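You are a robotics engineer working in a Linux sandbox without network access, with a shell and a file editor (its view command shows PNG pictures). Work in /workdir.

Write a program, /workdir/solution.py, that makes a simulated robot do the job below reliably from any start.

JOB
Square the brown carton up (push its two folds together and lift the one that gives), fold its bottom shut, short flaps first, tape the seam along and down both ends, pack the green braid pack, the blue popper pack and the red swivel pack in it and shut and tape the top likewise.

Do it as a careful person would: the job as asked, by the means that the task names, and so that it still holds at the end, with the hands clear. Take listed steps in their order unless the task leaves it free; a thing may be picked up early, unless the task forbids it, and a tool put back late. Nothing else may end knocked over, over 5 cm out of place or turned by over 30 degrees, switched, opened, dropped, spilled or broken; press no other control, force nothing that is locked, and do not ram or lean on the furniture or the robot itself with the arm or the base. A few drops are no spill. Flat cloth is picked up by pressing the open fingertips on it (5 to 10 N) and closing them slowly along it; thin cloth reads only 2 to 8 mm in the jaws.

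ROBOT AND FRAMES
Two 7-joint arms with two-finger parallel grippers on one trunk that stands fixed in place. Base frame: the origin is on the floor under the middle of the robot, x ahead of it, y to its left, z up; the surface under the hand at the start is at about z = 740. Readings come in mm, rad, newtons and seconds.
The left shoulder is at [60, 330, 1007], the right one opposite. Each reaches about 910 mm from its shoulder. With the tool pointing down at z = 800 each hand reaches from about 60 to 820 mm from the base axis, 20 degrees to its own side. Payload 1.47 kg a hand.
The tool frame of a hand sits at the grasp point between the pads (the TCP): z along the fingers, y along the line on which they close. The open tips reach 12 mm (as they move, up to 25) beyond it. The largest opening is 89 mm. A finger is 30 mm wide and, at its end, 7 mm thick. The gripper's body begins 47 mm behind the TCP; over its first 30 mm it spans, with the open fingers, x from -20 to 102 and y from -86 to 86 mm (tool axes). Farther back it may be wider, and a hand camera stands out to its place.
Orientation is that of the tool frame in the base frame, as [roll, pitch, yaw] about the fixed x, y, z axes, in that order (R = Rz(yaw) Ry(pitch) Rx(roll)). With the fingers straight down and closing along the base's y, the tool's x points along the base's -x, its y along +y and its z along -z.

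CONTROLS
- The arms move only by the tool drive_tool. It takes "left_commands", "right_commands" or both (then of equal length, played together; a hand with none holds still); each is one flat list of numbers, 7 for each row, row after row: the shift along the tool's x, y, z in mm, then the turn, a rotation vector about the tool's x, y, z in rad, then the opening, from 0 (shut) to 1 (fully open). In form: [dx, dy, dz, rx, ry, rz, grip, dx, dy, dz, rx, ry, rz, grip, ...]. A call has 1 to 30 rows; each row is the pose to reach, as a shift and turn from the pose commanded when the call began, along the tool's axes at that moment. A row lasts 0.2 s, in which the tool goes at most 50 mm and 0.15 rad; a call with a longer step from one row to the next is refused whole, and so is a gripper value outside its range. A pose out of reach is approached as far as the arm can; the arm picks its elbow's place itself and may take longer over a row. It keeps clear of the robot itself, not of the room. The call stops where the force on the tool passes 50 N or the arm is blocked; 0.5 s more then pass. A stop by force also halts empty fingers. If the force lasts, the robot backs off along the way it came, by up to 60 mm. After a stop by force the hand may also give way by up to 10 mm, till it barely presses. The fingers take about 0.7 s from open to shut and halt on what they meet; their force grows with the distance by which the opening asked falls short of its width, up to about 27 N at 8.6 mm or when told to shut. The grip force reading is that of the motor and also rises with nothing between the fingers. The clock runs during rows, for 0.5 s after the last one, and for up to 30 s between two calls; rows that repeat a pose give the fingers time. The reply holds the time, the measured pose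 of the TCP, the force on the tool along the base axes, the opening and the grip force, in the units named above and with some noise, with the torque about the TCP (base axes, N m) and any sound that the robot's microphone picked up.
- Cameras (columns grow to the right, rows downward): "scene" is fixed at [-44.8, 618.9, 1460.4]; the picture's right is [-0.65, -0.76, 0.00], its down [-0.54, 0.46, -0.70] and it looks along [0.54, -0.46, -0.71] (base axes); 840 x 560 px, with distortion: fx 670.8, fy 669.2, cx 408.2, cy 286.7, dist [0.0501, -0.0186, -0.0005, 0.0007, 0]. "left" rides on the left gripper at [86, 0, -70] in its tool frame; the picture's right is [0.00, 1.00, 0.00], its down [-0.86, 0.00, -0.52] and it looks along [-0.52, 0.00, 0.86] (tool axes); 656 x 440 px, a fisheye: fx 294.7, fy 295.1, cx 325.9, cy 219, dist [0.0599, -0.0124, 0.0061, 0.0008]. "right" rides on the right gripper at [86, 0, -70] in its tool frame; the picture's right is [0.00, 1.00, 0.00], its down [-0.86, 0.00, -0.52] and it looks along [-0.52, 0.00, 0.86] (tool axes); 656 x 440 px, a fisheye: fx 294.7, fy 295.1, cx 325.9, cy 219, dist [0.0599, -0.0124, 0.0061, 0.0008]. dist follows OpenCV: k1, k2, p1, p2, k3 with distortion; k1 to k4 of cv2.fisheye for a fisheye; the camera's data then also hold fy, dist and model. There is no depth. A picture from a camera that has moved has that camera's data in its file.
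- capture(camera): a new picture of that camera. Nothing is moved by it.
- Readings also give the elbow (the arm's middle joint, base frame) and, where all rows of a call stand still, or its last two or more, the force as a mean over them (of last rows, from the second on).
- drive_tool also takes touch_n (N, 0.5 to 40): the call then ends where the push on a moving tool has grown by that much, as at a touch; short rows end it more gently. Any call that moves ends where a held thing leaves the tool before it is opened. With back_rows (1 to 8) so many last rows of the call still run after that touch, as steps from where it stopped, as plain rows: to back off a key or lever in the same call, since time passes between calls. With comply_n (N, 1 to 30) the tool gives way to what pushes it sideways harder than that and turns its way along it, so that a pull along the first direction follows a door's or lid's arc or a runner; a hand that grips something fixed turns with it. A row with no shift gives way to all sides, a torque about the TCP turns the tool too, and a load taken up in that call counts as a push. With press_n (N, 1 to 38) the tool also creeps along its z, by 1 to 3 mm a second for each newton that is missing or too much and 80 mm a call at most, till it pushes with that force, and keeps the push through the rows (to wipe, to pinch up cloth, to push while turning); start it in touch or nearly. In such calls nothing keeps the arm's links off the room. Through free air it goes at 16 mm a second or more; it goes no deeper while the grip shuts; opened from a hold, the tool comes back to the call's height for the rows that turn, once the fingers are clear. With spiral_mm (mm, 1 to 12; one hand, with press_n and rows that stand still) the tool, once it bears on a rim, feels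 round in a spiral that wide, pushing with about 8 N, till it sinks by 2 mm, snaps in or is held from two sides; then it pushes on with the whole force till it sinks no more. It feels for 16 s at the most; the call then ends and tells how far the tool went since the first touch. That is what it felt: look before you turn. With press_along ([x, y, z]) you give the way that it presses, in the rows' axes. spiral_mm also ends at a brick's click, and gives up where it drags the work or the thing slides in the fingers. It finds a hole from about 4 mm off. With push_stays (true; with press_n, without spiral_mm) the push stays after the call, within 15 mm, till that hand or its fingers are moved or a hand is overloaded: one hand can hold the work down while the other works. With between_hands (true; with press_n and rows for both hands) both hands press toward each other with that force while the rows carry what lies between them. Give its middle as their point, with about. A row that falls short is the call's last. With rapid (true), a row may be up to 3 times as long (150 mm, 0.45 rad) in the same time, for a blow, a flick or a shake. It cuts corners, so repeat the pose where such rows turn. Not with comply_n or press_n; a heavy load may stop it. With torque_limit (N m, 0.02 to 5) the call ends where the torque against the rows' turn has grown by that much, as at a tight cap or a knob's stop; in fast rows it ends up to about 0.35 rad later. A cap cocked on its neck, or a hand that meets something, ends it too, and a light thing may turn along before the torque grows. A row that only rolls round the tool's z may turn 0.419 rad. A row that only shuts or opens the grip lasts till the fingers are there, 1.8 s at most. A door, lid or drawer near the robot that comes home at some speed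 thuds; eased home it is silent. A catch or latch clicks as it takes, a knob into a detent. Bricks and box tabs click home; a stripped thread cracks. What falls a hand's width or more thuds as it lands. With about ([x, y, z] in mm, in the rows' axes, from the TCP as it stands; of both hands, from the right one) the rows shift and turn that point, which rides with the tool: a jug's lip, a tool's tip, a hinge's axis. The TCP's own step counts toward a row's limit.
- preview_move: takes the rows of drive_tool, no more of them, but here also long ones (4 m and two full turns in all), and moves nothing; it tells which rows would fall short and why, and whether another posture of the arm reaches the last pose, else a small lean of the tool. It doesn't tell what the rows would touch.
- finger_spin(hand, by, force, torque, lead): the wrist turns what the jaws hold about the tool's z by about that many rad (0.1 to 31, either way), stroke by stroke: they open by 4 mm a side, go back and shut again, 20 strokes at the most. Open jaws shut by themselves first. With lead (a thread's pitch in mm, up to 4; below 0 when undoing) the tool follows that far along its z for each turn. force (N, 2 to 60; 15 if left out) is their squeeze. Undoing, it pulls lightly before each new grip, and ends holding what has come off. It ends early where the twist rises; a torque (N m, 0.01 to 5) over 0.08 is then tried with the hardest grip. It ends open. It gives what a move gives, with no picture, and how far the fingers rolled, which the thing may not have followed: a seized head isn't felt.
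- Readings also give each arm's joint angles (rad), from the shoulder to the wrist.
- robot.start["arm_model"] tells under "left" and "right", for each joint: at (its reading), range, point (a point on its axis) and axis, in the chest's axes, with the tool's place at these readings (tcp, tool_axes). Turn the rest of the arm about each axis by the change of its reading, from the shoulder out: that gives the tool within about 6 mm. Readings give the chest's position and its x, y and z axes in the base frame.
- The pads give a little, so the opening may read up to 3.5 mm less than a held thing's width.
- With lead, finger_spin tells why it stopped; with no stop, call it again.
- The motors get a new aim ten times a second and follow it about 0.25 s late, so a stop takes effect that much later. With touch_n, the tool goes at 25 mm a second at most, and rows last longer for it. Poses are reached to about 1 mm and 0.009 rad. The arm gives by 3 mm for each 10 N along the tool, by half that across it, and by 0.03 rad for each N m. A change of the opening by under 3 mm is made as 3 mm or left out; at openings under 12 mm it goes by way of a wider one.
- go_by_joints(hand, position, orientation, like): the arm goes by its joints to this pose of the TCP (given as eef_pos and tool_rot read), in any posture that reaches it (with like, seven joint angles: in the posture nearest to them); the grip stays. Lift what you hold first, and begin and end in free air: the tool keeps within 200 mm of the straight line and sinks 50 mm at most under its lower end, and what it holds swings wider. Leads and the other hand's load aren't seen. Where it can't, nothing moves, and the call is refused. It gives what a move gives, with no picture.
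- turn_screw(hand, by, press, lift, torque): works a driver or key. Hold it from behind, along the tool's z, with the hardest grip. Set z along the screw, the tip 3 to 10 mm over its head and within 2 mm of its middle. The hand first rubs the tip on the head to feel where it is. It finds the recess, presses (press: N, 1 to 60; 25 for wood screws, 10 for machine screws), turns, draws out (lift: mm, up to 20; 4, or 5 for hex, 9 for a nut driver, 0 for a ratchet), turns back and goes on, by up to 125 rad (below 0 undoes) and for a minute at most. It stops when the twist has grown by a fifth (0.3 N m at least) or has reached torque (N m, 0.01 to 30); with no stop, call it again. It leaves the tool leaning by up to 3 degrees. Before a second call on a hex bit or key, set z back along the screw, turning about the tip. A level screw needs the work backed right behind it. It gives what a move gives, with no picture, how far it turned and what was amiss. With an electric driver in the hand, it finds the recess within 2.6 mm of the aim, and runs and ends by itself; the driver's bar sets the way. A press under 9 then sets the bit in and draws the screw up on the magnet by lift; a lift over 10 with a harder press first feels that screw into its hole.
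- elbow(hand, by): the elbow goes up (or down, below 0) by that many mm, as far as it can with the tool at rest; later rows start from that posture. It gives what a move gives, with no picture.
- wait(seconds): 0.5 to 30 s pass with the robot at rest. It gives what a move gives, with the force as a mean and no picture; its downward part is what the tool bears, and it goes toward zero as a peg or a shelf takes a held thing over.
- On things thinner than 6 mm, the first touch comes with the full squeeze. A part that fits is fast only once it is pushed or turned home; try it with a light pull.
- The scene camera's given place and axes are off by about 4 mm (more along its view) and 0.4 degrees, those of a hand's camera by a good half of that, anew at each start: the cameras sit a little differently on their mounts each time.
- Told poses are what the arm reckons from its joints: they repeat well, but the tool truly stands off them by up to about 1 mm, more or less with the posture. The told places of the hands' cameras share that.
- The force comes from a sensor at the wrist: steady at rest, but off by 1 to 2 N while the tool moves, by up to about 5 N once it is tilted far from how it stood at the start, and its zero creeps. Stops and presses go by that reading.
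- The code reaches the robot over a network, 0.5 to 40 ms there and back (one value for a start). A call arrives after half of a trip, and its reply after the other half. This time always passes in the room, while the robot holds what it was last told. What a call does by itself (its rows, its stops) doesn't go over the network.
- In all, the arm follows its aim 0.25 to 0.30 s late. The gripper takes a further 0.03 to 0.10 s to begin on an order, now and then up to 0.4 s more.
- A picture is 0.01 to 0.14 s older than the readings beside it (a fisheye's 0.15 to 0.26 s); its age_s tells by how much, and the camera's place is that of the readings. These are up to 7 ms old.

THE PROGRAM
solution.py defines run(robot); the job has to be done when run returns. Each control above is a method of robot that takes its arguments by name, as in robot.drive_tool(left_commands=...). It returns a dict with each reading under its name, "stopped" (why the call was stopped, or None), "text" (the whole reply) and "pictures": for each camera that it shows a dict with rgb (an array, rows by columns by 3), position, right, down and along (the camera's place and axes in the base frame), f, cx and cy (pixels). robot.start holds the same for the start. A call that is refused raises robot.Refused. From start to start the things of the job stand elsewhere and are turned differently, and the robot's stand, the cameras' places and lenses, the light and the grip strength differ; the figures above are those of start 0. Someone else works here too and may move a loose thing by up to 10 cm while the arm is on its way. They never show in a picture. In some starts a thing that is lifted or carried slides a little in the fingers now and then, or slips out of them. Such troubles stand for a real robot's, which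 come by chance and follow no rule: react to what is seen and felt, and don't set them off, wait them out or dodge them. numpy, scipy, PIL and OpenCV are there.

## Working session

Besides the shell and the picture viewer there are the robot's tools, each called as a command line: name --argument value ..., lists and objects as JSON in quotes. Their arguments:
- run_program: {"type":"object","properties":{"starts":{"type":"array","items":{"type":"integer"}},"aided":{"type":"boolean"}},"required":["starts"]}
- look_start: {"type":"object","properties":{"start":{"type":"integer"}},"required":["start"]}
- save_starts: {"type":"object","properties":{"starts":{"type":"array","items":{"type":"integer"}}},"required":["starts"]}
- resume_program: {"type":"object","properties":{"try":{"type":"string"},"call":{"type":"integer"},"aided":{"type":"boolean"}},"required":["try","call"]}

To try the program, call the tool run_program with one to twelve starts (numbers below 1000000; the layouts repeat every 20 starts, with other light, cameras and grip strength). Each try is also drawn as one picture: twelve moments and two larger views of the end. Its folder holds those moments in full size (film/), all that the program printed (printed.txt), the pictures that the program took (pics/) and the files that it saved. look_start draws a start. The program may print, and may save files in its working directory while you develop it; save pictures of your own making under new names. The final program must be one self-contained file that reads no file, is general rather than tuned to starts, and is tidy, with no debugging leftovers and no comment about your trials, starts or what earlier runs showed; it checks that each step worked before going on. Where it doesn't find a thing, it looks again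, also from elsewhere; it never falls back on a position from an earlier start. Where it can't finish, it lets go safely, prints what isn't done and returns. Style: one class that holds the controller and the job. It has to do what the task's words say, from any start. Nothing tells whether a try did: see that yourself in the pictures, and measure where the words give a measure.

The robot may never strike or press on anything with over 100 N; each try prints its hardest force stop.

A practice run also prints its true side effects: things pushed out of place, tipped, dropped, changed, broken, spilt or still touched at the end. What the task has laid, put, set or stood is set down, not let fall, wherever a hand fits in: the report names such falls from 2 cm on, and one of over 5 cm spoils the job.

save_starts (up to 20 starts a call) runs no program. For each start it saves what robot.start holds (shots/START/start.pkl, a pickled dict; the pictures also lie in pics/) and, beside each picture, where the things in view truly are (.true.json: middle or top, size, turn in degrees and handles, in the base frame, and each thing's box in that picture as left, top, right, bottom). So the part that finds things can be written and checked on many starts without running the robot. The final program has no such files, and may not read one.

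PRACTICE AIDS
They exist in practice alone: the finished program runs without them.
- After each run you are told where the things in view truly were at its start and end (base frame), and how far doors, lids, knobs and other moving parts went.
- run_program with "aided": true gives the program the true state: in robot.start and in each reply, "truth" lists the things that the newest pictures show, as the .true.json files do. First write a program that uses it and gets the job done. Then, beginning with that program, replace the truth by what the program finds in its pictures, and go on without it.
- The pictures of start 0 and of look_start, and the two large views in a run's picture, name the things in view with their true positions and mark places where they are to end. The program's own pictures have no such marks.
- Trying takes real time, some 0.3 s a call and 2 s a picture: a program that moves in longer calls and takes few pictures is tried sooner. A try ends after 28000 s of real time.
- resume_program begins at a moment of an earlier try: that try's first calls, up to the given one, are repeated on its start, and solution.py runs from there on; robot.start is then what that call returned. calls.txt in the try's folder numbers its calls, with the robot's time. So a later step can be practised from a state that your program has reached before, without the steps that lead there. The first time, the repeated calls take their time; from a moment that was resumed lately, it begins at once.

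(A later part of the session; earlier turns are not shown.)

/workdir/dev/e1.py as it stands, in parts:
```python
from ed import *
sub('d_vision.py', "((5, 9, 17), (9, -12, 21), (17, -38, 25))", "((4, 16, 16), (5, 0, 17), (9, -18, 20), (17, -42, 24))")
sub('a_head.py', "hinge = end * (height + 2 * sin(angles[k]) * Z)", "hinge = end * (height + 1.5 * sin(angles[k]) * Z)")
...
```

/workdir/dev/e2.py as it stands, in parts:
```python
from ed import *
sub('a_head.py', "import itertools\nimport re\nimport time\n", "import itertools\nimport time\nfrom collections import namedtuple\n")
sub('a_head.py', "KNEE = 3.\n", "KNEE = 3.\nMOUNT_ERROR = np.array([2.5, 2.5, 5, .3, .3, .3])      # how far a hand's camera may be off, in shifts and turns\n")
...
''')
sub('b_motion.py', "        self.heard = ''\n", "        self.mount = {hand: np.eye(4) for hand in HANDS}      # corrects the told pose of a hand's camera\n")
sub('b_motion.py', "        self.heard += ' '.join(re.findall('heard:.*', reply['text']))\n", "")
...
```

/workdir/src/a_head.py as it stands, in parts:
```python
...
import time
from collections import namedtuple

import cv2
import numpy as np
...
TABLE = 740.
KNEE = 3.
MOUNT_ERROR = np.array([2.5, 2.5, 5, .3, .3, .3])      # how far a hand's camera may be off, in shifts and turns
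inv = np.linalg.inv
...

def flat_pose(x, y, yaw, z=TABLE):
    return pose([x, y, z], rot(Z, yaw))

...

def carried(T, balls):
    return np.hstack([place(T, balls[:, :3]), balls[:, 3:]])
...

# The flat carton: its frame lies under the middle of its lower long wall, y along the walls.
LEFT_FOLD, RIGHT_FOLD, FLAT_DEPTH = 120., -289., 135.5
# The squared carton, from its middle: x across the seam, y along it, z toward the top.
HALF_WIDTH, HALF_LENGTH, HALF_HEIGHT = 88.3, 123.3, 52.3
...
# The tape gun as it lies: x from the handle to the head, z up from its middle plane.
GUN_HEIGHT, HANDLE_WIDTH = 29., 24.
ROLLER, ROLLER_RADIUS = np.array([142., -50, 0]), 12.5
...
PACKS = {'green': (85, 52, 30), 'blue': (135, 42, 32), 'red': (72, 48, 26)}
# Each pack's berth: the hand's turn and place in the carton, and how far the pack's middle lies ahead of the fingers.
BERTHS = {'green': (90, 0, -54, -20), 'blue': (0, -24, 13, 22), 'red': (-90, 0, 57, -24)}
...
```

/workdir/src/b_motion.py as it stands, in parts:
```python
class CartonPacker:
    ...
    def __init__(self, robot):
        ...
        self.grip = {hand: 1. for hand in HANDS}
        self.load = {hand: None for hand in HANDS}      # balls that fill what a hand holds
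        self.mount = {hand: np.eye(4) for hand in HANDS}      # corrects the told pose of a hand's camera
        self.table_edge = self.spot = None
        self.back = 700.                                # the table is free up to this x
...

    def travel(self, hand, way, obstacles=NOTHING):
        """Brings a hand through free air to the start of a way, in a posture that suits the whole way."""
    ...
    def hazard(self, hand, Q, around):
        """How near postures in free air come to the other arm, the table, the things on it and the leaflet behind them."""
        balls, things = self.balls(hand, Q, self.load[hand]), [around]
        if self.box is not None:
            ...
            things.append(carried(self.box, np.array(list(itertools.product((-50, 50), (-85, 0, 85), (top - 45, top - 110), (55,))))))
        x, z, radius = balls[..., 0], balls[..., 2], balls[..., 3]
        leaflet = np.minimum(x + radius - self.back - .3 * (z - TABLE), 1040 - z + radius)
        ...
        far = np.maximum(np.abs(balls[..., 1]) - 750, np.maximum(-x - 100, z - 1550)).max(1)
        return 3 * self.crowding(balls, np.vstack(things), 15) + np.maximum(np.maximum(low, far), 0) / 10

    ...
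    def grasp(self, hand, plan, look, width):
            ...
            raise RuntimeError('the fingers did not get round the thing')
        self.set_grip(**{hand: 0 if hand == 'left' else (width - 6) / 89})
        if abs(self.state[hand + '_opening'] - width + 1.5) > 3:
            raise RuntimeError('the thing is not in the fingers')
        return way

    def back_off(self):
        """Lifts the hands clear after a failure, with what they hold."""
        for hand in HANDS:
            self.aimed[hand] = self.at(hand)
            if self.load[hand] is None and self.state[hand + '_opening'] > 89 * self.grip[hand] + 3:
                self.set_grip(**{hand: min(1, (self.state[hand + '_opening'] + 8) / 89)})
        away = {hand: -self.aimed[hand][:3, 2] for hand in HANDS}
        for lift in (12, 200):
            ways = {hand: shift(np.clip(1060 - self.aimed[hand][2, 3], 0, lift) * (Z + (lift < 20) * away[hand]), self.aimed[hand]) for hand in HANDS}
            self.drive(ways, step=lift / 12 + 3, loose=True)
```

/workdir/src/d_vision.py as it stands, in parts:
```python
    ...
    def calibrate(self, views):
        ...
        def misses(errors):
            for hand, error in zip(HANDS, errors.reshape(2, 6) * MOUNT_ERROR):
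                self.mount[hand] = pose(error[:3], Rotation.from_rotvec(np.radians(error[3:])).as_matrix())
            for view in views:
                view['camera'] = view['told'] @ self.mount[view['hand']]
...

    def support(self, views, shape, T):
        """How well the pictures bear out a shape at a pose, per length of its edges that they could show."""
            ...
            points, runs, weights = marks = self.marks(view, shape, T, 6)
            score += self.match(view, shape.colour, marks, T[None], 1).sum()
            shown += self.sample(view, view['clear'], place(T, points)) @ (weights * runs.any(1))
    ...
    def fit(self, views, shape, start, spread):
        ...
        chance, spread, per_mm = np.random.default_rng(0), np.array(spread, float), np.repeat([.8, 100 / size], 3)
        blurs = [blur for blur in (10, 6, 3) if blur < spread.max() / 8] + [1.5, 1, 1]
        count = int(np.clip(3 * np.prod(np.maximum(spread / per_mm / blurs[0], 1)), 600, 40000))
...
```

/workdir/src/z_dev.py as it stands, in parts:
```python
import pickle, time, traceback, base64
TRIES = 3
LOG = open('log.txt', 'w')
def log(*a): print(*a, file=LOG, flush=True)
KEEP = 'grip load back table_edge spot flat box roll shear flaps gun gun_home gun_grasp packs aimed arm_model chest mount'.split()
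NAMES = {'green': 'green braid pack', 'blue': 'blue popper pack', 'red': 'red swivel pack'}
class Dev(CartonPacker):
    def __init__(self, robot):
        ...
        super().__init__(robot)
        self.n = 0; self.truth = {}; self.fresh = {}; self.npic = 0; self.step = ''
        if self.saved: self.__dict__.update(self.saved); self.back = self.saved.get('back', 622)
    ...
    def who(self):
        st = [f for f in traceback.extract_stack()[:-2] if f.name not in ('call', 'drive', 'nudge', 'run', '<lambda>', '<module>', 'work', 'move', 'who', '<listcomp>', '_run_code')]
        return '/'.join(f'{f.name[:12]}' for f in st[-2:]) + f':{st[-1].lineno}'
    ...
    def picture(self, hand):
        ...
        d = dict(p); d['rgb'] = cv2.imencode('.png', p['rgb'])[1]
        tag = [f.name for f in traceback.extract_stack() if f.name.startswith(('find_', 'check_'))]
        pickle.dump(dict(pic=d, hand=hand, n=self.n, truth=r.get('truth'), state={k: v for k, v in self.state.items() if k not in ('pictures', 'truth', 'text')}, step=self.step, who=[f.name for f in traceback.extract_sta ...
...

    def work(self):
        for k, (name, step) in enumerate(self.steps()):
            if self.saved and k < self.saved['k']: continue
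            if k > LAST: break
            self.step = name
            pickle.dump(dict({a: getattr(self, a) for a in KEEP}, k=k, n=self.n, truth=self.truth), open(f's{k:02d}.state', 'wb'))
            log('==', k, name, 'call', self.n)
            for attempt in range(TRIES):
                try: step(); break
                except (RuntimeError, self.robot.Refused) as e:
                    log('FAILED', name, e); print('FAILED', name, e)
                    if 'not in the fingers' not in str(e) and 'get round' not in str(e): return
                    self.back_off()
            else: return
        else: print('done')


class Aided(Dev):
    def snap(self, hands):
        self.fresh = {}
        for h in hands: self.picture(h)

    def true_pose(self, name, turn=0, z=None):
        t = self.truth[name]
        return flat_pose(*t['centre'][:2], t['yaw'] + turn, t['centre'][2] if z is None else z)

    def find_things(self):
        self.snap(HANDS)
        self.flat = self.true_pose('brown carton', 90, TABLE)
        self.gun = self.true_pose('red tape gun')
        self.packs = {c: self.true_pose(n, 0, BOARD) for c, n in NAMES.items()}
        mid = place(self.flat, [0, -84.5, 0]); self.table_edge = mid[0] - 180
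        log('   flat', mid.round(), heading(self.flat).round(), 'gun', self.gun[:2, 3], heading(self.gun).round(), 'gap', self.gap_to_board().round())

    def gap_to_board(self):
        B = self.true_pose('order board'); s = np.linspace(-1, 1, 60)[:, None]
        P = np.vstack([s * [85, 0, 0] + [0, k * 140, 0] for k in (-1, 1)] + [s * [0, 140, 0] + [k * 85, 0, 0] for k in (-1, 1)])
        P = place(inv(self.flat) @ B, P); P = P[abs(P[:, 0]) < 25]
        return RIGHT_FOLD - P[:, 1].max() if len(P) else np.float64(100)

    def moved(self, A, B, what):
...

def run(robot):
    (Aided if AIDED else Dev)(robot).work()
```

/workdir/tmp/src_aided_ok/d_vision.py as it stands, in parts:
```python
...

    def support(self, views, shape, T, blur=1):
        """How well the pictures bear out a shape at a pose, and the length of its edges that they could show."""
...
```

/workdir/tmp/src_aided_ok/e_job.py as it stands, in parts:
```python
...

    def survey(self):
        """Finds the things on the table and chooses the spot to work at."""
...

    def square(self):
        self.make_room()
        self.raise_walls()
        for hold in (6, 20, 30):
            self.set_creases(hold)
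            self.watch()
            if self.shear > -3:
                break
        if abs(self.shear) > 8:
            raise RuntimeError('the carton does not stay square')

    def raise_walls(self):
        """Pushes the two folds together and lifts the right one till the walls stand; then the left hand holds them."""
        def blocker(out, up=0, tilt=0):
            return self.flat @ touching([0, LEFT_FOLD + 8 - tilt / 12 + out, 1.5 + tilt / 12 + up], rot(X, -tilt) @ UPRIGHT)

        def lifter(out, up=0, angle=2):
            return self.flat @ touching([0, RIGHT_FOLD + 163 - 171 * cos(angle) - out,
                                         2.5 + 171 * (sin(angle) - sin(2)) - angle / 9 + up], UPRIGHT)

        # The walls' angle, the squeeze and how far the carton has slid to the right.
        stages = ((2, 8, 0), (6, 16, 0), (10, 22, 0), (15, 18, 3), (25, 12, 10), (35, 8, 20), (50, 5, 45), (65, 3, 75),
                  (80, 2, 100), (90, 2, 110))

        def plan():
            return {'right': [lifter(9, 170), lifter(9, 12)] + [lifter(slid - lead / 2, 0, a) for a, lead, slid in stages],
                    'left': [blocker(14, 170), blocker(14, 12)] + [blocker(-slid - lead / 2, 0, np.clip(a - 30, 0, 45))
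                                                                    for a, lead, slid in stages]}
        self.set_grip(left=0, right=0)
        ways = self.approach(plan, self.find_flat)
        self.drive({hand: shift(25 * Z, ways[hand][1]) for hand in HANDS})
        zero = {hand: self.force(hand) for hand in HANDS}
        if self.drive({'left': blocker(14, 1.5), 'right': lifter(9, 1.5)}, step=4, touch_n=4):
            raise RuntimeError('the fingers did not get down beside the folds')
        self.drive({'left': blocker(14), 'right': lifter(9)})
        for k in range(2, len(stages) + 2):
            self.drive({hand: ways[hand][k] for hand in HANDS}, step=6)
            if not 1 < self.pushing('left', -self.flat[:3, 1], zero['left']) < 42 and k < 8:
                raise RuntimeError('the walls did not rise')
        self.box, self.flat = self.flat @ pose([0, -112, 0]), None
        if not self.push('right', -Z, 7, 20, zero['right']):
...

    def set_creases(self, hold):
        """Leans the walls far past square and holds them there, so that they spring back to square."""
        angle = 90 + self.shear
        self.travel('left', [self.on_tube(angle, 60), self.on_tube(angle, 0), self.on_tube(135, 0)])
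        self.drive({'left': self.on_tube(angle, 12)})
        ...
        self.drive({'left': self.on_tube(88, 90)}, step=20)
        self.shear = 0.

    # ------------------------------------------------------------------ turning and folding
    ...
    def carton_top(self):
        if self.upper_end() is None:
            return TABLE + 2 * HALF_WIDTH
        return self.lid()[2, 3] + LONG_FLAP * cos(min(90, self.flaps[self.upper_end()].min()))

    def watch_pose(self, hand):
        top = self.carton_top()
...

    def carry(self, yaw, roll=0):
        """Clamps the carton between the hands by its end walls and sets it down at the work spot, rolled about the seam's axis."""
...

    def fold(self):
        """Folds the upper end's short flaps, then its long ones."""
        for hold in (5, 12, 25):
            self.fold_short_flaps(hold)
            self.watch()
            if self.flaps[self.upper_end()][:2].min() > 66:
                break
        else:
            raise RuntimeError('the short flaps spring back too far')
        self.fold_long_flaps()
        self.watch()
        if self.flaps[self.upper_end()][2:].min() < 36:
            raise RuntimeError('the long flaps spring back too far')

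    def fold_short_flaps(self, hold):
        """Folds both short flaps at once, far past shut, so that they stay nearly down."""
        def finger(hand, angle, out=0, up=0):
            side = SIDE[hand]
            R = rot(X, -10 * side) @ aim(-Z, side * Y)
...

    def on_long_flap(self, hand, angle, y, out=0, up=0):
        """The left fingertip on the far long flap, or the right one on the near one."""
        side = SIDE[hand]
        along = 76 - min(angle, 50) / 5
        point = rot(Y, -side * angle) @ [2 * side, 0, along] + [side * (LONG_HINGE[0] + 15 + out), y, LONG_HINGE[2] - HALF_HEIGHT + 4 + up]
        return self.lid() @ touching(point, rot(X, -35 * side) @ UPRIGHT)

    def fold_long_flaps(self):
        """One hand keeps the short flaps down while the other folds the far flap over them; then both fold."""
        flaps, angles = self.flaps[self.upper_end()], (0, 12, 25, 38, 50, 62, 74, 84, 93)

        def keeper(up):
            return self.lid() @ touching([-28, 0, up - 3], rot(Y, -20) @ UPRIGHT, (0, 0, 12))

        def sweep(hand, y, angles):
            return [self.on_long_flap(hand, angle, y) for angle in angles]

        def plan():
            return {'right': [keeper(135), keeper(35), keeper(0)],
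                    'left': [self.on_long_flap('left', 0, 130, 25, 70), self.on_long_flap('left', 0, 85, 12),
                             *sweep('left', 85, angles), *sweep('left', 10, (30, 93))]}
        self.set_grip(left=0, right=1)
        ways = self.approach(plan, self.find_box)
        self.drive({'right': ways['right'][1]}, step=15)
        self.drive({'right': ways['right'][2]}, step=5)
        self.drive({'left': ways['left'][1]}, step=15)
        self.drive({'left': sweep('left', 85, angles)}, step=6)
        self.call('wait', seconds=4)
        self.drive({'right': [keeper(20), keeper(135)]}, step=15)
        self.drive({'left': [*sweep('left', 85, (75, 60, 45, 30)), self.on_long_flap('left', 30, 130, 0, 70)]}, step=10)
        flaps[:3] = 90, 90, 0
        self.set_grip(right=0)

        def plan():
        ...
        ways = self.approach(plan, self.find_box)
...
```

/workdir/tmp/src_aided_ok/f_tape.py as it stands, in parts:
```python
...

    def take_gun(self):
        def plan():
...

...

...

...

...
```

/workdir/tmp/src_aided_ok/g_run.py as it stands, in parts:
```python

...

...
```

```bash
cd /workdir/dev; cat > e3.py <<'E'
from ed import *
# ---- head
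sub('a_head.py', '''# The flat carton: its frame lies under the middle of its lower long wall, y along the walls.
LEFT_FOLD, RIGHT_FOLD, FLAT_DEPTH = 120., -289., 135.5
''', '''# The flat carton: its two folds, from the middle of its lower long wall, and the angle of its end walls.
LEFT_FOLD, RIGHT_FOLD, FLAT = 120., -289., 2.
''')
sub('a_head.py', '''def carried(T, balls):''', '''def moved(A, B):
    """One measure of shift and turn on the table."""
    return norm((A - B)[:2, 3]) + 2 * abs(wrap(heading(A) - heading(B), 180))


def outline(T, size):
    """Points round the foot of a block."""
    corners = np.array([[1, 1, 0], [-1, 1, 0], [-1, -1, 0], [1, -1, 0]]) * size / 2
    return place(T, np.linspace(corners, np.roll(corners, 1, 0), 60).reshape(-1, 3))


def carried(T, balls):''')
sub('a_head.py', "GUN_HEIGHT, HANDLE_WIDTH = 29., 24.", "GUN_LEVEL, HANDLE_WIDTH = TABLE + 29, 24.")

# ---- motion
between('b_motion.py', "        self.table_edge = self.spot = None", "\n    # ---", '''        self.spot, self.back = None, 550.                     # where to work; the table is free up to this x
        self.box = self.gun = self.board = None               # poses on the table
        self.roll, self.wall = 90, FLAT
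        self.flaps = {end: np.zeros(4) for end in (-1, 1)}    # bottom and top: two short flaps, two long ones
        self.packs, self.packed, self.taped = {}, [], []
        self.gun_grasp, self.taken_from = GUN_GRASP, {}
''')
sub('b_motion.py', "self.load = {hand: None for hand in HANDS}      # balls", "self.load = {hand: None for hand in HANDS}            # balls")
between('b_motion.py', "        balls, things = self.balls(hand, Q, self.load[hand]), [around]", "        x, z, radius", '''        balls, things = self.balls(hand, Q, self.load[hand]), np.vstack([around, self.carton_balls()])
''')
sub('b_motion.py', "self.crowding(balls, np.vstack(things), 15)", "self.crowding(balls, things, 15)")
between('b_motion.py', "        self.set_grip(**{hand: 0 if hand == 'left'", None, '''        self.set_grip(**{hand: 0 if hand == 'left' else (width - 6) / 89})
        if abs(self.state[hand + '_opening'] - width + 1.5) > 3:
            raise RuntimeError('the thing is not in the fingers')
        self.taken_from[hand] = way[1]
        return way

    def put_back(self, hand):
        """Sets what a hand holds down where it was taken from."""
        self.travel(hand, [shift(260 * Z, self.taken_from[hand]), self.taken_from[hand]])
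        if hand == 'left':
            self.check_gun()
        home = self.taken_from[hand]
        self.drive({hand: shift(14 * Z, home)}, step=25, rest=1)
        if not self.push(hand, -Z, 4, 30):
            raise RuntimeError('nothing was felt under the thing')
        self.load[hand] = None
        self.set_grip(**{hand: min(1, (self.state[hand + '_opening'] + 30) / 89)})
        self.nudge(hand, -40 * home[:3, 2], step=10)
        self.nudge(hand, 150 * Z + 25 * home[:3, 2], loose=True)

    def drag(self, hand, on_top, by, look):
        """Presses the fingertips on a thing and draws it along; on_top gives the hand's pose for that."""
        def plan():
            return {hand: [shift(v, on_top()) for v in (175 * Z, 15 * Z, by + 15 * Z, by + 175 * Z)]}
        way = self.approach(plan, look)[hand]
        self.drive({hand: way[1]})
        if not self.push(hand, -Z, 9, 25):
            raise RuntimeError('a thing was not felt under the fingers')
        self.nudge(hand, by, step=5)
        self.drive({hand: way[2:]}, step=20)
        look()

    def back_off(self):
        """Lifts the hands clear after a failure, with what they still hold."""
        self.call('wait', seconds=1)
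        for hand in HANDS:
            self.aimed[hand], opening = self.at(hand), self.state[hand + '_opening']
            if opening < 89 * self.grip[hand] + 2:
                self.load[hand] = None
            elif self.load[hand] is None:
                self.set_grip(**{hand: min(1, (opening + 8) / 89)})
        for lift, backward in ((12, 1), (300, 0)):
            self.drive({hand: shift(np.clip(1080 - T[2, 3], 0, lift) * (Z - backward * T[:3, 2]), T) for hand, T in self.aimed.items()},
                       step=lift / 20 + 3, loose=True)
''')

# ---- vision
between('d_vision.py', "        blurs = [blur for blur", None, '''        blurs = [blur for blur in (10, 6, 3) if blur < spread.max() / 8] + [1.5, 1.5, 1.5]
        count = int(np.clip(3 * np.prod(np.maximum(spread / per_mm / blurs[0], 1)), 600, 40000))
        tries, best = chance.uniform(-1, 1, (count, 6)) * spread, start
        for stage, blur in enumerate(blurs):
            poses, scores = start @ small_poses(tries), 0
            for view in views:
                marks = self.marks(view, shape, best, size / (9 if len(tries) > 2000 else 25))
                scores = scores + np.concatenate([self.match(view, shape.colour, marks, poses[k:k + 1000], blur).sum(1)
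                                                  for k in range(0, len(poses), 1000)])
            order = np.argsort(-scores)
            if stage == len(blurs) - 1:
                return start @ small_poses(tries[order[:20]].mean(0))[0]
            kept = tries[order[:60 >> stage if stage < len(blurs) - 2 else 1]]
            best, jitter = poses[order[0]], chance.normal(0, 1, (600, 6)) * np.minimum(spread, blur * per_mm)
            tries = np.vstack([kept, np.resize(kept, (600, 6)) + jitter])

    # ------------------------------------------------------------------ finding

    def seek(self, views, name, guesses, reach, turn):
        """Of some guesses (a shape and a pose each), the one that suits best after a search round it: its number and pose."""
        poses = [self.fit(views, shape, T, (*reach, 0, 0, 0, turn)) for shape, T in guesses]
        scores = [self.support(views, shape, T) for (shape, _), T in zip(guesses, poses)]
        if max(scores) < LEAST_SUPPORT:
            raise RuntimeError(f'the {name} is not found')
        return np.argmax(scores), poses[np.argmax(scores)]

    def survey(self, attempt=0):
        """Looks over the table from above, at each attempt from elsewhere, and finds the things on it."""
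        views, first = [], self.spot is None
        for hand, y in (('right', -150), ('left', 300)):
            side, aside = SIDE[hand], 60 * (attempt % 3)
            sights = [([390, y + 140 * side, 1230], [500, y - 140 * side, TABLE], Z),
                      ([470, y + 90 * side, 1260], [480, y + 60 * side, TABLE], rot(Z, 70 * side)[:, 0])] * first
            sights += [([360 + aside, y + 60 * side, 1250], [560, y + 60 * side, TABLE], X), ([480, y + aside * side, 1300], [500, y, TABLE], X)]
            self.nudge(hand, max(1120 - self.at(hand)[2, 3], 0) * Z, loose=True)
            if self.load[hand] is None:
                self.grip[hand] = 1
                for camera, target, up in sights:
                    self.travel(hand, [viewing(camera, target, up)])
                    views.append(self.look(hand, np.array(target)))
        if first:
            self.calibrate(views)
            views = views[2:4] + views[6:]
        self.find_things(views)

    def find_things(self, views):
        states = [(90, FLAT)] if self.spot is None else self.likely_states()
        start = flat_pose(510, 150, 0) if self.spot is None else self.box
        best, self.box = self.seek(views, 'carton', [(carton_shape(*state, self.flaps), start) for state in states], (200, 220), 45)
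        self.roll, self.wall = states[best]
        if self.load['left'] is None:
            self.gun = self.seek(views[-2:], 'tape gun', [(gun_shape(), flat_pose(540, 500, 0, GUN_LEVEL))], (220, 250), 60)[1]
        if self.load['right'] is None:
            for colour in [colour for colour in PACKS if colour not in self.packed]:
                self.packs[colour] = flat_pose(500, -230, 0, BOARD)
                self.seek_pack(views[:2], colour, (240, 280))
        if self.spot is None:
            self.board = self.seek(views[:2], 'board', [(block(BOARD_SIZE, 'white'), flat_pose(*self.packs['blue'][:2, 3], 0))], (120, 120), 90)[1]
            rim = Shape([[-300 * Y, 300 * Y]], [[-300 * Y, 30 * X, 600 * Y]], 'brown')
            edge = self.fit(views, rim, flat_pose(self.box[0, 3] - 200, 100, 0), (120, 0, 0, 0, 0, 2))[0, 3]
            x, y = self.box[:2, 3]
            self.spot, self.back = np.array([max(edge + 135, min(x - 30, 450)), np.clip(110, y - 50, y + 20)]), x + 150

    def likely_states(self):
        """The rolls and wall angles that a failed step may have left the carton with."""
        if self.roll == 90 and not self.flaps[-1].any():
            return [(90, wall) for wall in (FLAT, 15, 30, 45, 60, 75, 90, 105)] + [(180, 90)]
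        return [((self.roll + turn) % 360, 90) for turn in ((0,) if self.packed else (0, -90, 90))]

    def find_box(self, hands=HANDS):
        """Like the other finders, gives how far the thing was from where it was thought to be."""
        known = self.box
        self.seek_box(hands)
        return moved(known, self.box)

    def seek_box(self, hands):
        views = [self.look(hand, np.append(self.box[:2, 3], (TABLE + 2 * self.carton_top()) / 3)) for hand in hands]
        shape = carton_shape(self.roll, self.wall, self.flaps)
        near = self.fit(views, shape, self.box, (12, 12, 0, 0, 0, 4))
        far = self.fit(views, shape, self.box, (110, 110, 0, 0, 0, 25))
        scores = self.support(views, shape, near), .85 * self.support(views, shape, far)
        if max(scores) < LEAST_SUPPORT:
            raise RuntimeError('the carton is not found')
        self.box = (near, far)[np.argmax(scores)]
        return views

    def watch(self, hands=HANDS):
        """Looks at the carton from above its near corners and measures its walls or its upper flaps. Gives the pictures."""
        middle = np.append(self.box[:2, 3], self.carton_top())
        for hand in hands:
            turn, self.grip[hand] = rot(Z, heading(self.box) * (hand == 'left')), 1
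            self.travel(hand, [viewing(middle + turn @ [-100, 210 * SIDE[hand], 270], middle - 110 * Z, Z)])
        views = self.seek_box(hands)
        if self.roll == 90:
            guesses = [(wall, self.box @ pose(85 * (cos(wall) - cos(self.wall)) * Y)) for wall in self.wall + np.arange(-20, 20)]
            self.wall, self.box = max(guesses, key=lambda guess: self.support(views, carton_shape(90, guess[0], self.flaps), guess[1], 1.5))
        elif self.upper_end() not in (None, *self.taped):
            self.measure_flaps(views)
        self.box = self.fit(views, carton_shape(self.roll, self.wall, self.flaps), self.box, (5, 5, 0, 0, 0, 2))
        return views

    def measure_flaps(self, views):
        flaps = self.flaps[self.upper_end()]
        for k in (2, 3, 0, 1):
            if k > 1 or flaps[2:].max() < 25:
                scores = {}
                for flaps[k] in range(-12, 91, 3):
                    scores[flaps[k]] = self.support(views, carton_shape(self.roll, self.wall, self.flaps), self.box, 2)
                flaps[k] = max(scores, key=scores.get)

    def tape_contrast(self, views):
        """How much more orange than the card beside it the seam is: at places along it and on both end walls."""
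        contrasts = []
        for y, z in ((-HALF_LENGTH, -24), (-100, 0), (-50, 0), (0, 0), (50, 0), (100, 0), (HALF_LENGTH, -24)):
            view = views[0 if y > 0 else 1]
            points = [[x, y + step * (z == 0), z + step * (z < 0)] for x in (-10, -5, 5, 10, -50, -42, 42, 50) for step in range(-6, 7, 2)]
            on, beside = np.median(self.sample(view, view['tint'] @ [1, 0, -1], place(self.lid(), points)).reshape(2, -1), 1)
            contrasts.append(on - beside)
        return np.array(contrasts)

    def find_gun(self):
        known = self.gun
        self.gun = self.seek([self.look('left', known[:3, 3])], 'tape gun', [(gun_shape(), known)], (110, 110), 40)[1]
        return moved(known, self.gun)

    def check_gun(self):
        """Measures how the gun sits in the fingers."""
        known = self.at('left') @ inv(self.gun_grasp)
        views = [self.look('left', place(known, [36, 11, 24]))]
        gun = self.fit(views, gun_shape(), known, (14, 1, 10, 0, 10, 0))
        if self.support(views, gun_shape(), gun) < LEAST_SUPPORT:
            raise RuntimeError('the tape gun is not seen in the fingers')
        self.gun_grasp = inv(gun) @ self.at('left')
        self.taken_from['left'] = self.gun @ self.gun_grasp

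    def seek_pack(self, views, colour, reach):
        x, y = self.packs[colour][:2, 3]
        guesses = [(block(PACKS[colour], colour), flat_pose(x, y, 0, z)) for z in (BOARD, TABLE)[:1 + (self.spot is not None)]]
        self.packs[colour] = self.seek(views, colour + ' pack', guesses, reach, 90)[1]

    def find_pack(self, colour):
        """Finds a pack, and those of the others that are in sight."""
        known = self.packs[colour]
        views = [self.look('right', known[:3, 3])]
        self.seek_pack(views, colour, (110, 110))
        for other in [other for other in self.packs if other != colour]:
            with suppress(RuntimeError):
                self.seek_pack(views, other, (110, 110))
        return moved(known, self.packs[colour])
''')
sub('d_vision.py', "def support(self, views, shape, T):", "def support(self, views, shape, T, blur=1):")
sub('d_vision.py', "marks, T[None], 1).sum()", "marks, T[None], blur).sum()")
sub('d_vision.py', '''            for hand, error in zip(HANDS, errors.reshape(2, 6) * MOUNT_ERROR):
                self.mount[hand] = pose(error[:3], Rotation.from_rotvec(np.radians(error[3:])).as_matrix())
''', '''            self.mount = dict(zip(HANDS, small_poses(errors.reshape(2, 6) * MOUNT_ERROR)))
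''')
sub('a_head.py', "def flat_pose(", '''def small_poses(rows):
    """Poses from rows of three shifts and three turns."""
    rows = np.reshape(rows, (-1, 6))
    poses = np.tile(np.eye(4), (len(rows), 1, 1))
    poses[:, :3, :3], poses[:, :3, 3] = Rotation.from_rotvec(np.radians(rows[:, 3:])).as_matrix(), rows[:, :3]
    return poses


def flat_pose(''')
sub('a_head.py', "KNEE = 3.\n", "KNEE, LEAST_SUPPORT = 3., .05\n")
sub('a_head.py', "from collections import namedtuple\n", "from collections import namedtuple\nfrom contextlib import suppress\n")

# ---- job
between('e_job.py', "    def survey(self):", "    def square(self):", '''    def lower_wall(self):
        """The frame under the middle of the lying carton's lower wall."""
        return self.box @ pose(85 * cos(self.wall) * Y)

    def make_room(self):
        """Draws the flat carton aside if a finger wouldn't fit between a fold and the board or the gun."""
        for _ in range(3):
            things = np.vstack([outline(self.board, BOARD_SIZE), outline(self.gun, (310, 130, 0))])
            x, y, _ = place(inv(self.lower_wall()), things).T
            y = y[np.abs(x) < 25]
            by = max(y[y < 0].max(initial=-999) - RIGHT_FOLD + 36, 0) - max(LEFT_FOLD + 45 - y[y > 0].min(initial=999), 0)
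            if abs(by) < 4:
                return
            self.drag('left', lambda: self.box @ touching(10 * Z, UPRIGHT, (0, 0, 12)), (by + 3 * np.sign(by)) * self.box[:3, 1], self.find_box)
        raise RuntimeError('no room beside the flat carton')

''')
between('e_job.py', "    def square(self):", "    def set_creases", '''    def square(self):
        if self.wall < 10:
            self.make_room()
        if self.wall < 55:
            self.raise_walls()
        for hold in (6, 20, 30):
            self.set_creases(hold)
            self.watch()
            if self.wall > 86:
                break
        if abs(self.wall - 90) > 8:
            raise RuntimeError('the carton does not stay square')
        self.wall = 90

    def raise_walls(self):
        """Pushes the two folds together and lifts the right one till the walls stand."""
        def blocker(out, up=0, tilt=0):
            return self.lower_wall() @ touching([0, LEFT_FOLD + 8 - tilt / 12 + out, 1.5 + tilt / 12 + up], rot(X, -tilt) @ UPRIGHT)

        def lifter(out, up=0, angle=self.wall):
            return self.lower_wall() @ touching([0, RIGHT_FOLD + 163 - 171 * cos(angle) - out,
                                                 2.5 + 171 * (sin(angle) - sin(FLAT)) - angle / 9 + up], UPRIGHT)

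        # The walls' angle, the squeeze and how far the carton has slid to the right.
        stages = np.array([(2, 8, 0), (6, 16, 0), (10, 22, 0), (15, 18, 3), (25, 12, 10), (35, 8, 20), (50, 5, 45), (65, 3, 75),
                           (80, 2, 100), (90, 2, 110)])
        stages = stages[stages[:, 0] >= self.wall]
        stages[:, 2] -= stages[0, 2]

        def plan():
            return {'right': [lifter(9, 170), lifter(9, 12)] + [lifter(slid - lead / 2, 0, a) for a, lead, slid in stages],
                    'left': [blocker(14, 170), blocker(14, 12)] + [blocker(-slid - lead / 2, 0, np.clip(a - 30, 0, 45))
                                                                    for a, lead, slid in stages]}
        self.set_grip(left=0, right=0)
        ways = self.approach(plan, self.find_box)
        self.drive({hand: shift(25 * Z, ways[hand][1]) for hand in HANDS})
        zero = {hand: self.force(hand) for hand in HANDS}
        if self.drive({'left': blocker(14, 1.5), 'right': lifter(9, 1.5)}, step=4, touch_n=4):
            raise RuntimeError('the fingers did not get down beside the folds')
        self.drive({'left': blocker(14), 'right': lifter(9)})
        for k, (angle, _, _) in enumerate(stages, 2):
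            self.drive({hand: ways[hand][k] for hand in HANDS}, step=6)
            if not (1 if 5 < angle < 40 else -9) < self.pushing('left', -self.box[:3, 1], zero['left']) < 42:
                raise RuntimeError('the walls did not rise')
        self.box, self.wall = self.lower_wall() @ pose(-(stages[-1, 2] + 2) * Y), 90
        if not self.push('right', -Z, 7, 20, zero['right']):
            raise RuntimeError('the raised fold was lost')
        self.drive({'left': [shift(self.box[:3, :3] @ [0, 40, 40], self.aimed['left']), self.on_tube(90, 60, 170)]})

    def on_tube(self, angle, up, y=30):
        """The left fingertip over the upper wall of the lying carton, whose end walls stand at an angle."""
        return self.lower_wall() @ touching([0, y - 169 * cos(angle), 7 + 169 * sin(angle) + up], UPRIGHT)

''')
sub('e_job.py', "        angle = 90 + self.shear\n", "        angle, self.grip['left'] = self.wall, 0\n")
sub('e_job.py', "        self.shear = 0.\n", "        self.box, self.wall = self.lower_wall(), 90\n")
sub('e_job.py', "            return TABLE + 2 * HALF_WIDTH\n", "            return TABLE + 7 + 170 * sin(self.wall)\n")
between('e_job.py', "    def watch_pose", "    def carry", '''    def carton_balls(self):
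        if self.box is None:
            return NOTHING
        top = self.carton_top() - TABLE
        return carried(self.box, np.array(list(itertools.product((-50, 50), (-85, 0, 85), (top - 45, top - 110), (55,)))))

    def turn_to(self, roll, yaw=0):
        while self.roll != roll:
            self.carry(0, 90)
        if abs(heading(self.box) - yaw) > 10:
            self.carry(yaw)

''')
between('e_job.py', "    def fold(self):", "    def fold_short_flaps", '''    def fold(self):
        """Folds the upper end's short flaps, then its long ones."""
        flaps = self.flaps[self.upper_end()]
        if flaps[2:].max() < 25:
            for hold in (5, 12, 25, None):
                if flaps[:2].min() > 65:
                    break
                if hold is None:
                    raise RuntimeError('the short flaps spring back too far')
                self.fold_short_flaps(hold)
                self.watch()
            self.fold_far_flap()
        self.fold_long_flaps()
        self.watch()
        if flaps[2:].min() < 36:
            raise RuntimeError('the long flaps spring back too far')

''')
between('e_job.py', "    def on_long_flap", None, '''    def on_long_flap(self, hand, angle, y, out=0, up=0):
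        """The left fingertip on the far long flap, or the right one on the near one."""
        side = SIDE[hand]
        along = 76 - min(angle, 50) / 5
        point = rot(Y, -side * angle) @ [2 * side, 0, along] + [side * (LONG_HINGE[0] + 15 + out), y, LONG_HINGE[2] - HALF_HEIGHT + 4 + up]
        return self.lid() @ touching(point, rot(X, -35 * side) @ UPRIGHT)

    def sweep(self, hand, y, angles=(0, 12, 25, 38, 50, 62, 74, 84, 93)):
        return [self.on_long_flap(hand, angle, y) for angle in angles]

    def far_flap(self):
        return 2 if self.roll else 3

    def fold_far_flap(self):
        """One hand keeps the short flaps down while the other folds the far long flap over them."""
        def keeper(up):
            return self.lid() @ touching([-28, 0, up - 3], rot(Y, -20) @ UPRIGHT, (0, 0, 12))

        def plan():
            return {'right': [keeper(135), keeper(35), keeper(0)],
                    'left': [self.on_long_flap('left', 0, 130, 25, 70), self.on_long_flap('left', 0, 85, 12),
                             *self.sweep('left', 85), *self.sweep('left', 10, (30, 93))]}
        self.set_grip(left=0, right=1)
        ways = self.approach(plan, self.find_box)
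        self.drive({'right': ways['right'][1]}, step=15)
        self.drive({'right': ways['right'][2]}, step=5)
        self.drive({'left': ways['left'][1]}, step=15)
        self.drive({'left': self.sweep('left', 85)}, step=6)
        self.call('wait', seconds=4)
        self.drive({'right': [keeper(20), keeper(135)]}, step=15)
        self.drive({'left': [*self.sweep('left', 85, (75, 60, 45, 30)), self.on_long_flap('left', 30, 130, 0, 70)]}, step=10)
        self.flaps[self.upper_end()][[0, 1, self.far_flap()]] = 88, 88, 51

    def fold_long_flaps(self):
        """One hand presses the far long flap shut, and so holds the carton, while the other folds the near one."""
        def plan():
            return {'left': [self.on_long_flap('left', 25, 60, 0, 70), *self.sweep('left', 10)[2:]],
                    'right': [self.on_long_flap('right', 0, -50, 25, 70), self.on_long_flap('right', 0, 0, 12), *self.sweep('right', 0)]}
        self.set_grip(left=0, right=0)
        ways = self.approach(plan, self.find_box)
        self.drive({'left': ways['left'][1]}, step=15)
        self.drive({'left': ways['left'][2:-1]}, step=8)
        self.press('left', 14)
        self.drive({'right': ways['right'][1]}, step=15)
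        self.drive({'right': ways['right'][2:]}, step=6)
        self.call('wait', seconds=8)
        self.drive({hand: self.sweep(hand, y, (75, 60, 45, 30)) for hand, y in zip(HANDS, (10, 0))}, step=8)
        self.drive({hand: self.on_long_flap(hand, 25, 60 * SIDE[hand], 0, 70) for hand in HANDS})
        self.flaps[self.upper_end()][:] = 88, 88, 51, 51
''')
sub('b_motion.py', "    def travel(", '''    def press(self, hand, force):
        """Presses down from where the hand is; the push stays till it moves again."""
        self.drive({hand: self.aimed[hand]}, rest=8, press_n=force, press_along=(-self.aimed[hand][2, :3]).tolist(), push_stays=True)

    def travel(''')

# ---- tape and packs
between('f_tape.py', "    def take_gun(self):", "    def hold_down", '''    def take_gun(self):
        def plan():
            grasp = self.gun @ GUN_GRASP
            return {'left': [shift(130 * Z, grasp), grasp, shift(260 * Z, grasp), self.gun_ready()]}
        self.gun_grasp = GUN_GRASP
        self.set_grip(left=.6)
        way = self.grasp('left', plan, self.find_gun, HANDLE_WIDTH)
        self.load['left'] = carried(inv(GUN_GRASP), GUN_BALLS)
        self.nudge('left', 30 * Z, step=6)
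        self.drive({'left': way[2]}, step=20)
        self.check_gun()

    def tape(self):
        end = self.upper_end()
        if end not in self.taped:
            if self.load['left'] is None:
                self.take_gun()
            if self.flaps[end][2:].min() < 78:
                self.tack()
                self.watch(['right'])
                if self.flaps[end][2:].min() < 78:
                    raise RuntimeError('the tape does not keep the flaps shut')
            self.flaps[end][:] = 90
            self.lay_strip()
            self.taped.append(end)
            self.watch(['right'])
        if self.load['left'] is not None:
            self.put_back('left')
            self.find_gun()
        if self.tape_contrast(self.watch()).min() < .15:
            self.taped.remove(end)
            raise RuntimeError('the tape does not reach along the seam and down both ends')

''')
sub('f_tape.py', "        self.drive({'right': holder(4)}, rest=8, press_n=force, press_along=(-holder(4)[2, :3]).tolist(), push_stays=True)\n", "        self.press('right', force)\n")
sub('f_tape.py', '''        self.set_grip(right=.72)
        self.hold_down(holder, self.sweep_of(self.tack_way()), 14)''', '''        self.travel('left', [self.gun_ready(), *self.tack_way()])
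        self.check_gun()
        self.set_grip(right=.72)
        self.hold_down(holder, self.sweep_of(self.tack_way()), 14)''')
sub('f_tape.py', '''        self.set_grip(right=.72)
        self.hold_down(holder, self.sweep_of(self.strip_way()), 20)''', '''        self.travel('left', [self.gun_ready()])
        self.set_grip(right=.72)
        self.hold_down(holder, self.sweep_of(self.strip_way()), 20)''')
between('f_tape.py', "    def pack(self, colour):", None, '''    def room_beside(self, colour, T):
        """How far the other packs keep from the sides of a pack at a pose."""
        length, width, _ = PACKS[colour]
        others = [outline(self.packs[other], PACKS[other]) for other in self.packs if other != colour]
        x, y, _ = np.abs(place(inv(T), np.reshape(others, (-1, 3)))).T
        return y[x < length / 2 + 3].min(initial=999) - width / 2

    def facing(self, colour, T):
        """Of the right hand's two poses on a pack, half a turn apart, the one that suits its berth and spares the carton."""
        def merit(grasp):
            near = self.crowding(carried(grasp, GRIPPER_BALLS)[None], self.carton_balls(), 15)[0]
            return grasp[:3, 0] @ rot(Z, BERTHS[colour][0] / 3)[:, 0] - 6 * near
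        return max([self.packs[colour] @ pose(0 * Z, rot(Z, half)) @ T for half in (0, 180)], key=merit)

    def free_pack(self, colour):
        """Draws a pack away from a neighbour that leaves no room for a finger."""
        (_, width, height), T = PACKS[colour], self.packs[colour]
        least = min(self.room_beside(colour, T), 5) - 1
        for by in sorted(itertools.product(range(-120, 121, 15), range(-40, 41, 5), [0]), key=norm):
            rooms = [self.room_beside(colour, T @ pose(t * np.array(by))) for t in (.25, .5, .75, 1)]
            borne = T[2, 3] < BOARD - 1 or (np.abs(place(inv(self.board) @ T, by)) < np.divide(BOARD_SIZE, 2) - 10)[:2].all()
            if rooms[-1] > FINGER_ROOM + 5 and min(rooms) > least and borne:
                self.set_grip(right=(width - 24) / 89)
                return self.drag('right', lambda: self.facing(colour, touching(height * Z, UPRIGHT, (0, 0, 24))), T[:3, :3] @ by,
                                 lambda: self.find_pack(colour))
        raise RuntimeError(f'no room beside the {colour} pack')

    def in_hand(self, colour):
        return touching([-BERTHS[colour][3], 0, PACKS[colour][2] - 15], UPRIGHT, (0, 0, 22))

    def entry(self, colour):
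        """The right hand's way from over the carton to just over a pack's berth."""
        turn, x, y, _ = BERTHS[colour]
        low, rim = FLOOR + self.in_hand(colour)[2, 3], HALF_HEIGHT + LONG_HINGE[2] + LONG_FLAP
        if turn:
            stations = ((0, .7 * y, rim + 60), (0, .7 * y, low + 50), (0, y, low + 46), (0, y, low + 4))
        else:       # across the seam the camera just fits between the long flaps: it goes in first and leans on the far one
            stations = [(x + aside, y, z) for aside, z in ((-6, rim + 60), (-8, rim - 55), (-8, rim - 73), (8, rim - 74), (8, rim - 90),
                                                           (0, rim - 100), (0, low + 4))]
        return [self.box @ pose(station, rot(Z, turn) @ UPRIGHT) for station in stations]

    def take_pack(self, colour):
        def plan():
            grasp, entry = self.facing(colour, self.in_hand(colour)), self.entry(colour)
            return {'right': [shift(130 * Z, grasp), grasp, shift(220 * Z, grasp), shift(15 * Z, entry[0]), entry[-1]]}

        def look():
            off = self.find_pack(colour)
            if self.room_beside(colour, self.packs[colour]) > FINGER_ROOM:
                return off
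            self.nudge('right', max(self.packs[colour][2, 3] + 170 - self.at('right')[2, 3], 0) * Z)
            self.free_pack(colour)
            self.set_grip(right=(width + 13) / 89)
            return np.inf
        length, width, _ = PACKS[colour]
        self.set_grip(right=(width + 13) / 89)
        way = self.grasp('right', plan, look, width)
        self.load['right'] = np.array([[BERTHS[colour][3] + x, 0, 22, 26] for x in (26 - length / 2, length / 2 - 26)])
        self.nudge('right', 20 * Z, step=6)
        self.drive({'right': way[2]}, step=25)

    def pack(self, colour):
        """Takes a pack from the board and sets it down on the carton's floor."""
        if colour not in self.packed:
            if self.load['right'] is None:
                self.take_pack(colour)
            self.travel('right', [shift(15 * Z, self.entry(colour)[0]), self.entry(colour)[-1]])
            self.find_box()
            way = self.entry(colour)
            self.drive({'right': way[0]})
            if self.drive({'right': way[1:]}, step=5, touch_n=6) and (self.at('right') - way[-1])[2, 3] > 10:
                raise RuntimeError('the hand did not get into the carton')
            if not self.push('right', -Z, 2.5, 20):
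                raise RuntimeError("the carton's floor was not felt")
            self.load['right'] = None
            self.packed.append(colour)
            del self.packs[colour]
            self.set_grip(right=(PACKS[colour][1] + 6) / 89)
            self.nudge('right', 25 * Z, step=6)
            self.nudge('right', ((way[0] - self.aimed['right'])[2, 3]) * Z, step=12)
            self.check_pack(colour)
        self.watch()

    def check_pack(self, colour):
        """Looks into the carton from over a pack's berth."""
        berth = shift(-4 * Z, self.entry(colour)[-1]) @ inv(self.in_hand(colour))
        self.seek([self.look('right', berth[:3, 3])], colour + ' pack in the carton', [(block(PACKS[colour], colour), berth)], (25, 25), 15)
''')
sub('a_head.py', "# Each pack's berth", "FINGER_ROOM, FLOOR = 21., 7.6\n# Each pack's berth")
open('g_run.py', 'w').write('''
    # ------------------------------------------------------------------ the job

    def steps(self):
        return [('finding the things', lambda: self.spot is not None or self.survey()),
                ('squaring the carton', self.square),
                ('standing it bottom up', lambda: self.turn_to(180)),
                ('folding the bottom', self.fold),
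                ('turning it for the tape', lambda: self.turn_to(180, TAPING_YAW)),
                ('taping the bottom', self.tape),
                ('standing it upright', lambda: self.turn_to(0)),
                *[(f'packing the {colour} pack', lambda colour=colour: self.pack(colour)) for colour in PACKS],
                ('folding the top', self.fold),
                ('turning it for the tape again', lambda: self.turn_to(0, TAPING_YAW)),
                ('taping the top', self.tape)]

    def recover(self, attempt):
        """Gets clear after a failure and finds out anew how things stand."""
        self.back_off()
        self.survey(attempt)
        if self.wall > FLAT:
            self.watch([hand for hand in HANDS if self.load[hand] is None])

    def persist(self, step):
        """Tries a step several times. Gives what went wrong at last, or None."""
        for attempt in range(4):
            try:
                if attempt:
                    self.recover(attempt)
                step()
                return None
            except (RuntimeError, self.robot.Refused) as error:
                trouble = error
        return trouble

    def let_go(self):
        with suppress(RuntimeError, self.robot.Refused):
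            self.back_off()
        for hand in HANDS:
            with suppress(RuntimeError, self.robot.Refused):
                if self.load[hand] is not None:
                    self.put_back(hand)

    def work(self):
        steps = self.steps()
        for done, (_, step) in enumerate(steps):
            trouble = self.persist(step)
            if trouble:
                self.let_go()
                print(f'Stopped because {trouble}. Not done: ' + '; '.join(name for name, _ in steps[done:]) + '.')
                return
        print('The carton is packed and taped.')
''')
open('y_final.py', 'w').write('''

def run(robot):
    CartonPacker(robot).work()
''')
E
python3 e3.py
cd /workdir/src; python3 - <<'E'
s = open('z_dev.py').read()
s = s[:s.index("    def work(self):")]
s = s.replace("KEEP = 'grip load back table_edge spot flat box roll shear flaps gun gun_home gun_grasp packs aimed arm_model chest mount'", "KEEP = 'grip load back spot box board roll wall flaps gun gun_grasp packs packed taped taken_from aimed arm_model chest mount'")
s = s.replace("TRIES = 3\n", "").replace("startswith(('find_', 'check_'))", "startswith(('find_', 'check_', 'watch', 'survey'))").replace("'who', '<listcomp>'", "'who', 'persist', 'logged', 'press', '<listcomp>'")
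s = s.replace("self.n = 0; self.truth", "self.n = 0; self.nfail = 0; self.truth")
s += '''    def work(self):
        for k, (name, step) in enumerate(self.steps()):
            if self.saved and k < self.saved['k']: continue
            if k > LAST: break
            self.step = name
            pickle.dump(dict({a: getattr(self, a) for a in KEEP}, k=k, n=self.n, truth=self.truth), open(f's{k:02d}.state', 'wb'))
            log('==', k, name, 'call', self.n)
            if self.persist(lambda: self.logged(step)):
                self.let_go(); print('GAVE UP', name); return
        else: print('done')

    def logged(self, step, *a):
        try: return step(*a)
        except (RuntimeError, self.robot.Refused) as e:
            log('FAILED', self.step, e); print('FAILED', self.step, 'call', self.n, str(e)[:90]); self.nfail += 1
            if self.nfail > FAILS: raise SystemExit
            raise

    def recover(self, attempt): self.logged(super().recover, attempt)

    def look(self, hand, target):
        if getattr(self, 'looked', 0) != self.n: self.fresh = {}
        v = super().look(hand, target); self.looked = self.n
        return v

    def calibrate(self, views):
        super().calibrate(views)
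        log('   mount', *[np.append(m[:3, 3], np.degrees(Rotation.from_matrix(m[:3, :3]).as_rotvec())).round(2).tolist() for m in self.mount.values()])

    def off(self, name, T, TT):
        if TT is None: return ''
        e = inv(TT) @ T; a = wrap(heading(e), 180); bad = norm(e[:3, 3]) > 5 or abs(a) > 2.5
        return ('VISBAD ' if bad else '') + 'err %.1f %.1f %.1f %.1f' % (*e[:3, 3], a)

    def true_pose(self, name, z):
        t = self.fresh.get(name)
        return t and flat_pose(*t['centre'][:2], t['yaw'], t['centre'][2] - z)

    def true_box(self):
        t = self.fresh; wall = self.wall
        for n in ('left wall', 'right wall'):
            if 'brown carton ' + n in t: wall = t['brown carton ' + n]['now']
        c = t.get('brown carton') or t.get('brown carton inside')
        if not c: return None
        yaw = wrap(c['yaw'] + 90, 180); R = rot(Z, yaw) @ rot(Y, self.roll)
        F = np.array(c['centre']) if 'brown carton' in t else c['top'] - R @ [-86.7, 0, -44.3]
        return flat_pose(*(F + R @ [-1.7 - 85 * sin(wall), -85 * cos(wall), 0])[:2], yaw)

    def seek(self, views, name, guesses, reach, turn):
        try: k, T = super().seek(views, name, guesses, reach, turn)
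        except RuntimeError as e: log('   not found', name); raise
        c = name.split()[0]
        TT = self.true_pose(NAMES[c], PACKS[c][2] / 2) if c in NAMES else self.true_pose('red tape gun', 0) if c == 'tape' else self.true_pose('order board', 7) if c == 'board' else self.true_box()
        log('   seek', name, k, T[:3, 3].round().astype(int).tolist(), '%.0f sup %.3f' % (heading(T), self.support(views, guesses[k][0], T)), self.off(name, T, TT))
        return k, T

    def log_box(self, what, views):
        e = self.upper_end()
        log('  ', what, self.box[:2, 3].round().astype(int).tolist(), '%.1f' % heading(self.box), 'w%.0f' % self.wall, self.flaps[e].astype(int).tolist() if e else '', 'sup %.3f' % self.support(views, carton_shape(self.roll, self.wall, self.flaps), self.box), self.off('box', self.box, self.true_box()), self.angles())

    def seek_box(self, hands):
        old = self.box; views = super().seek_box(hands)
        if moved(old, self.box) > 10: log('   MOVED box', (inv(old) @ self.box)[:2, 3].round(), round(heading(self.box) - heading(old)))
        if not any(f.name == 'watch' for f in traceback.extract_stack()): self.log_box('box', views)
        return views

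    def watch(self, hands=HANDS):
        views = super().watch(hands); self.log_box('watch', views); return views

    def find_things(self, views):
        for t in self.truth.values(): self.fresh.setdefault(t['name'], t)
        super().find_things(views); log('   spot', self.spot.round(), 'back', round(self.back))

    def tape_contrast(self, views):
        c = super().tape_contrast(views); log('   tape', c.round(2).tolist()); return c

    def find_gun(self):
        d = super().find_gun()
        if d > 8: log('   MOVED gun %.0f' % d); print('moved gun %.0f' % d)
        return d

    def find_pack(self, colour):
        d = super().find_pack(colour); log('   room %.0f' % self.room_beside(colour, self.packs[colour]))
        if d > 8: log('   MOVED', colour, round(d)); print('moved', colour, round(d))
        return d

    def check_gun(self):
        super().check_gun(); G = self.at('left') @ inv(self.gun_grasp); D = GUN_GRASP @ inv(self.gun_grasp); s = ''
        g = self.fresh.get('red tape gun')
        if g and g.get('handles'):
            c, h = place(inv(G), g['centre']), place(inv(G), g['handles'][0]); a = np.degrees(np.arctan2(h[2] - c[2], c[0] - h[0]))
            s = 'err %s pitch %.1f roller z %.1f' % (c.round(1).tolist(), a, c[2] - 142 * sin(a))
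        log('   gun in hand', D[:3, 3].round(1).tolist(), '%.1f' % np.degrees(np.arcsin(-D[2, 0])), s)

    def entry(self, colour):
        t = self.fresh.get(NAMES[colour])
        if t and self.load['right'] is not None and self.looked == self.n and getattr(self, 'said', 0) != self.n:
            self.said = self.n; log('   pack in hand', place(self.in_hand(colour) @ inv(self.at('right')), t['centre']).round(1).tolist(), 'tilt', t.get('tilt'))
        return super().entry(colour)


def run(robot):
    try: Dev(robot).work()
    except SystemExit: print('STOPPED')
'''
open('z_dev.py', 'w').write(s)
s = open('mk.py').read()
s = s.replace("AIDED = {mode == 'aided'}", "FAILS = {opt.get('fails', 4)}")
open('mk.py', 'w').write(s)
E
./mk.py dev last=0; grep -n "self.flat\|shear\|gun_home" /workdir/solution.py; python3 -m pyflakes /workdir/solution.py 2>&1 | head
```

```text
python3.13: No module named pyflakes
```

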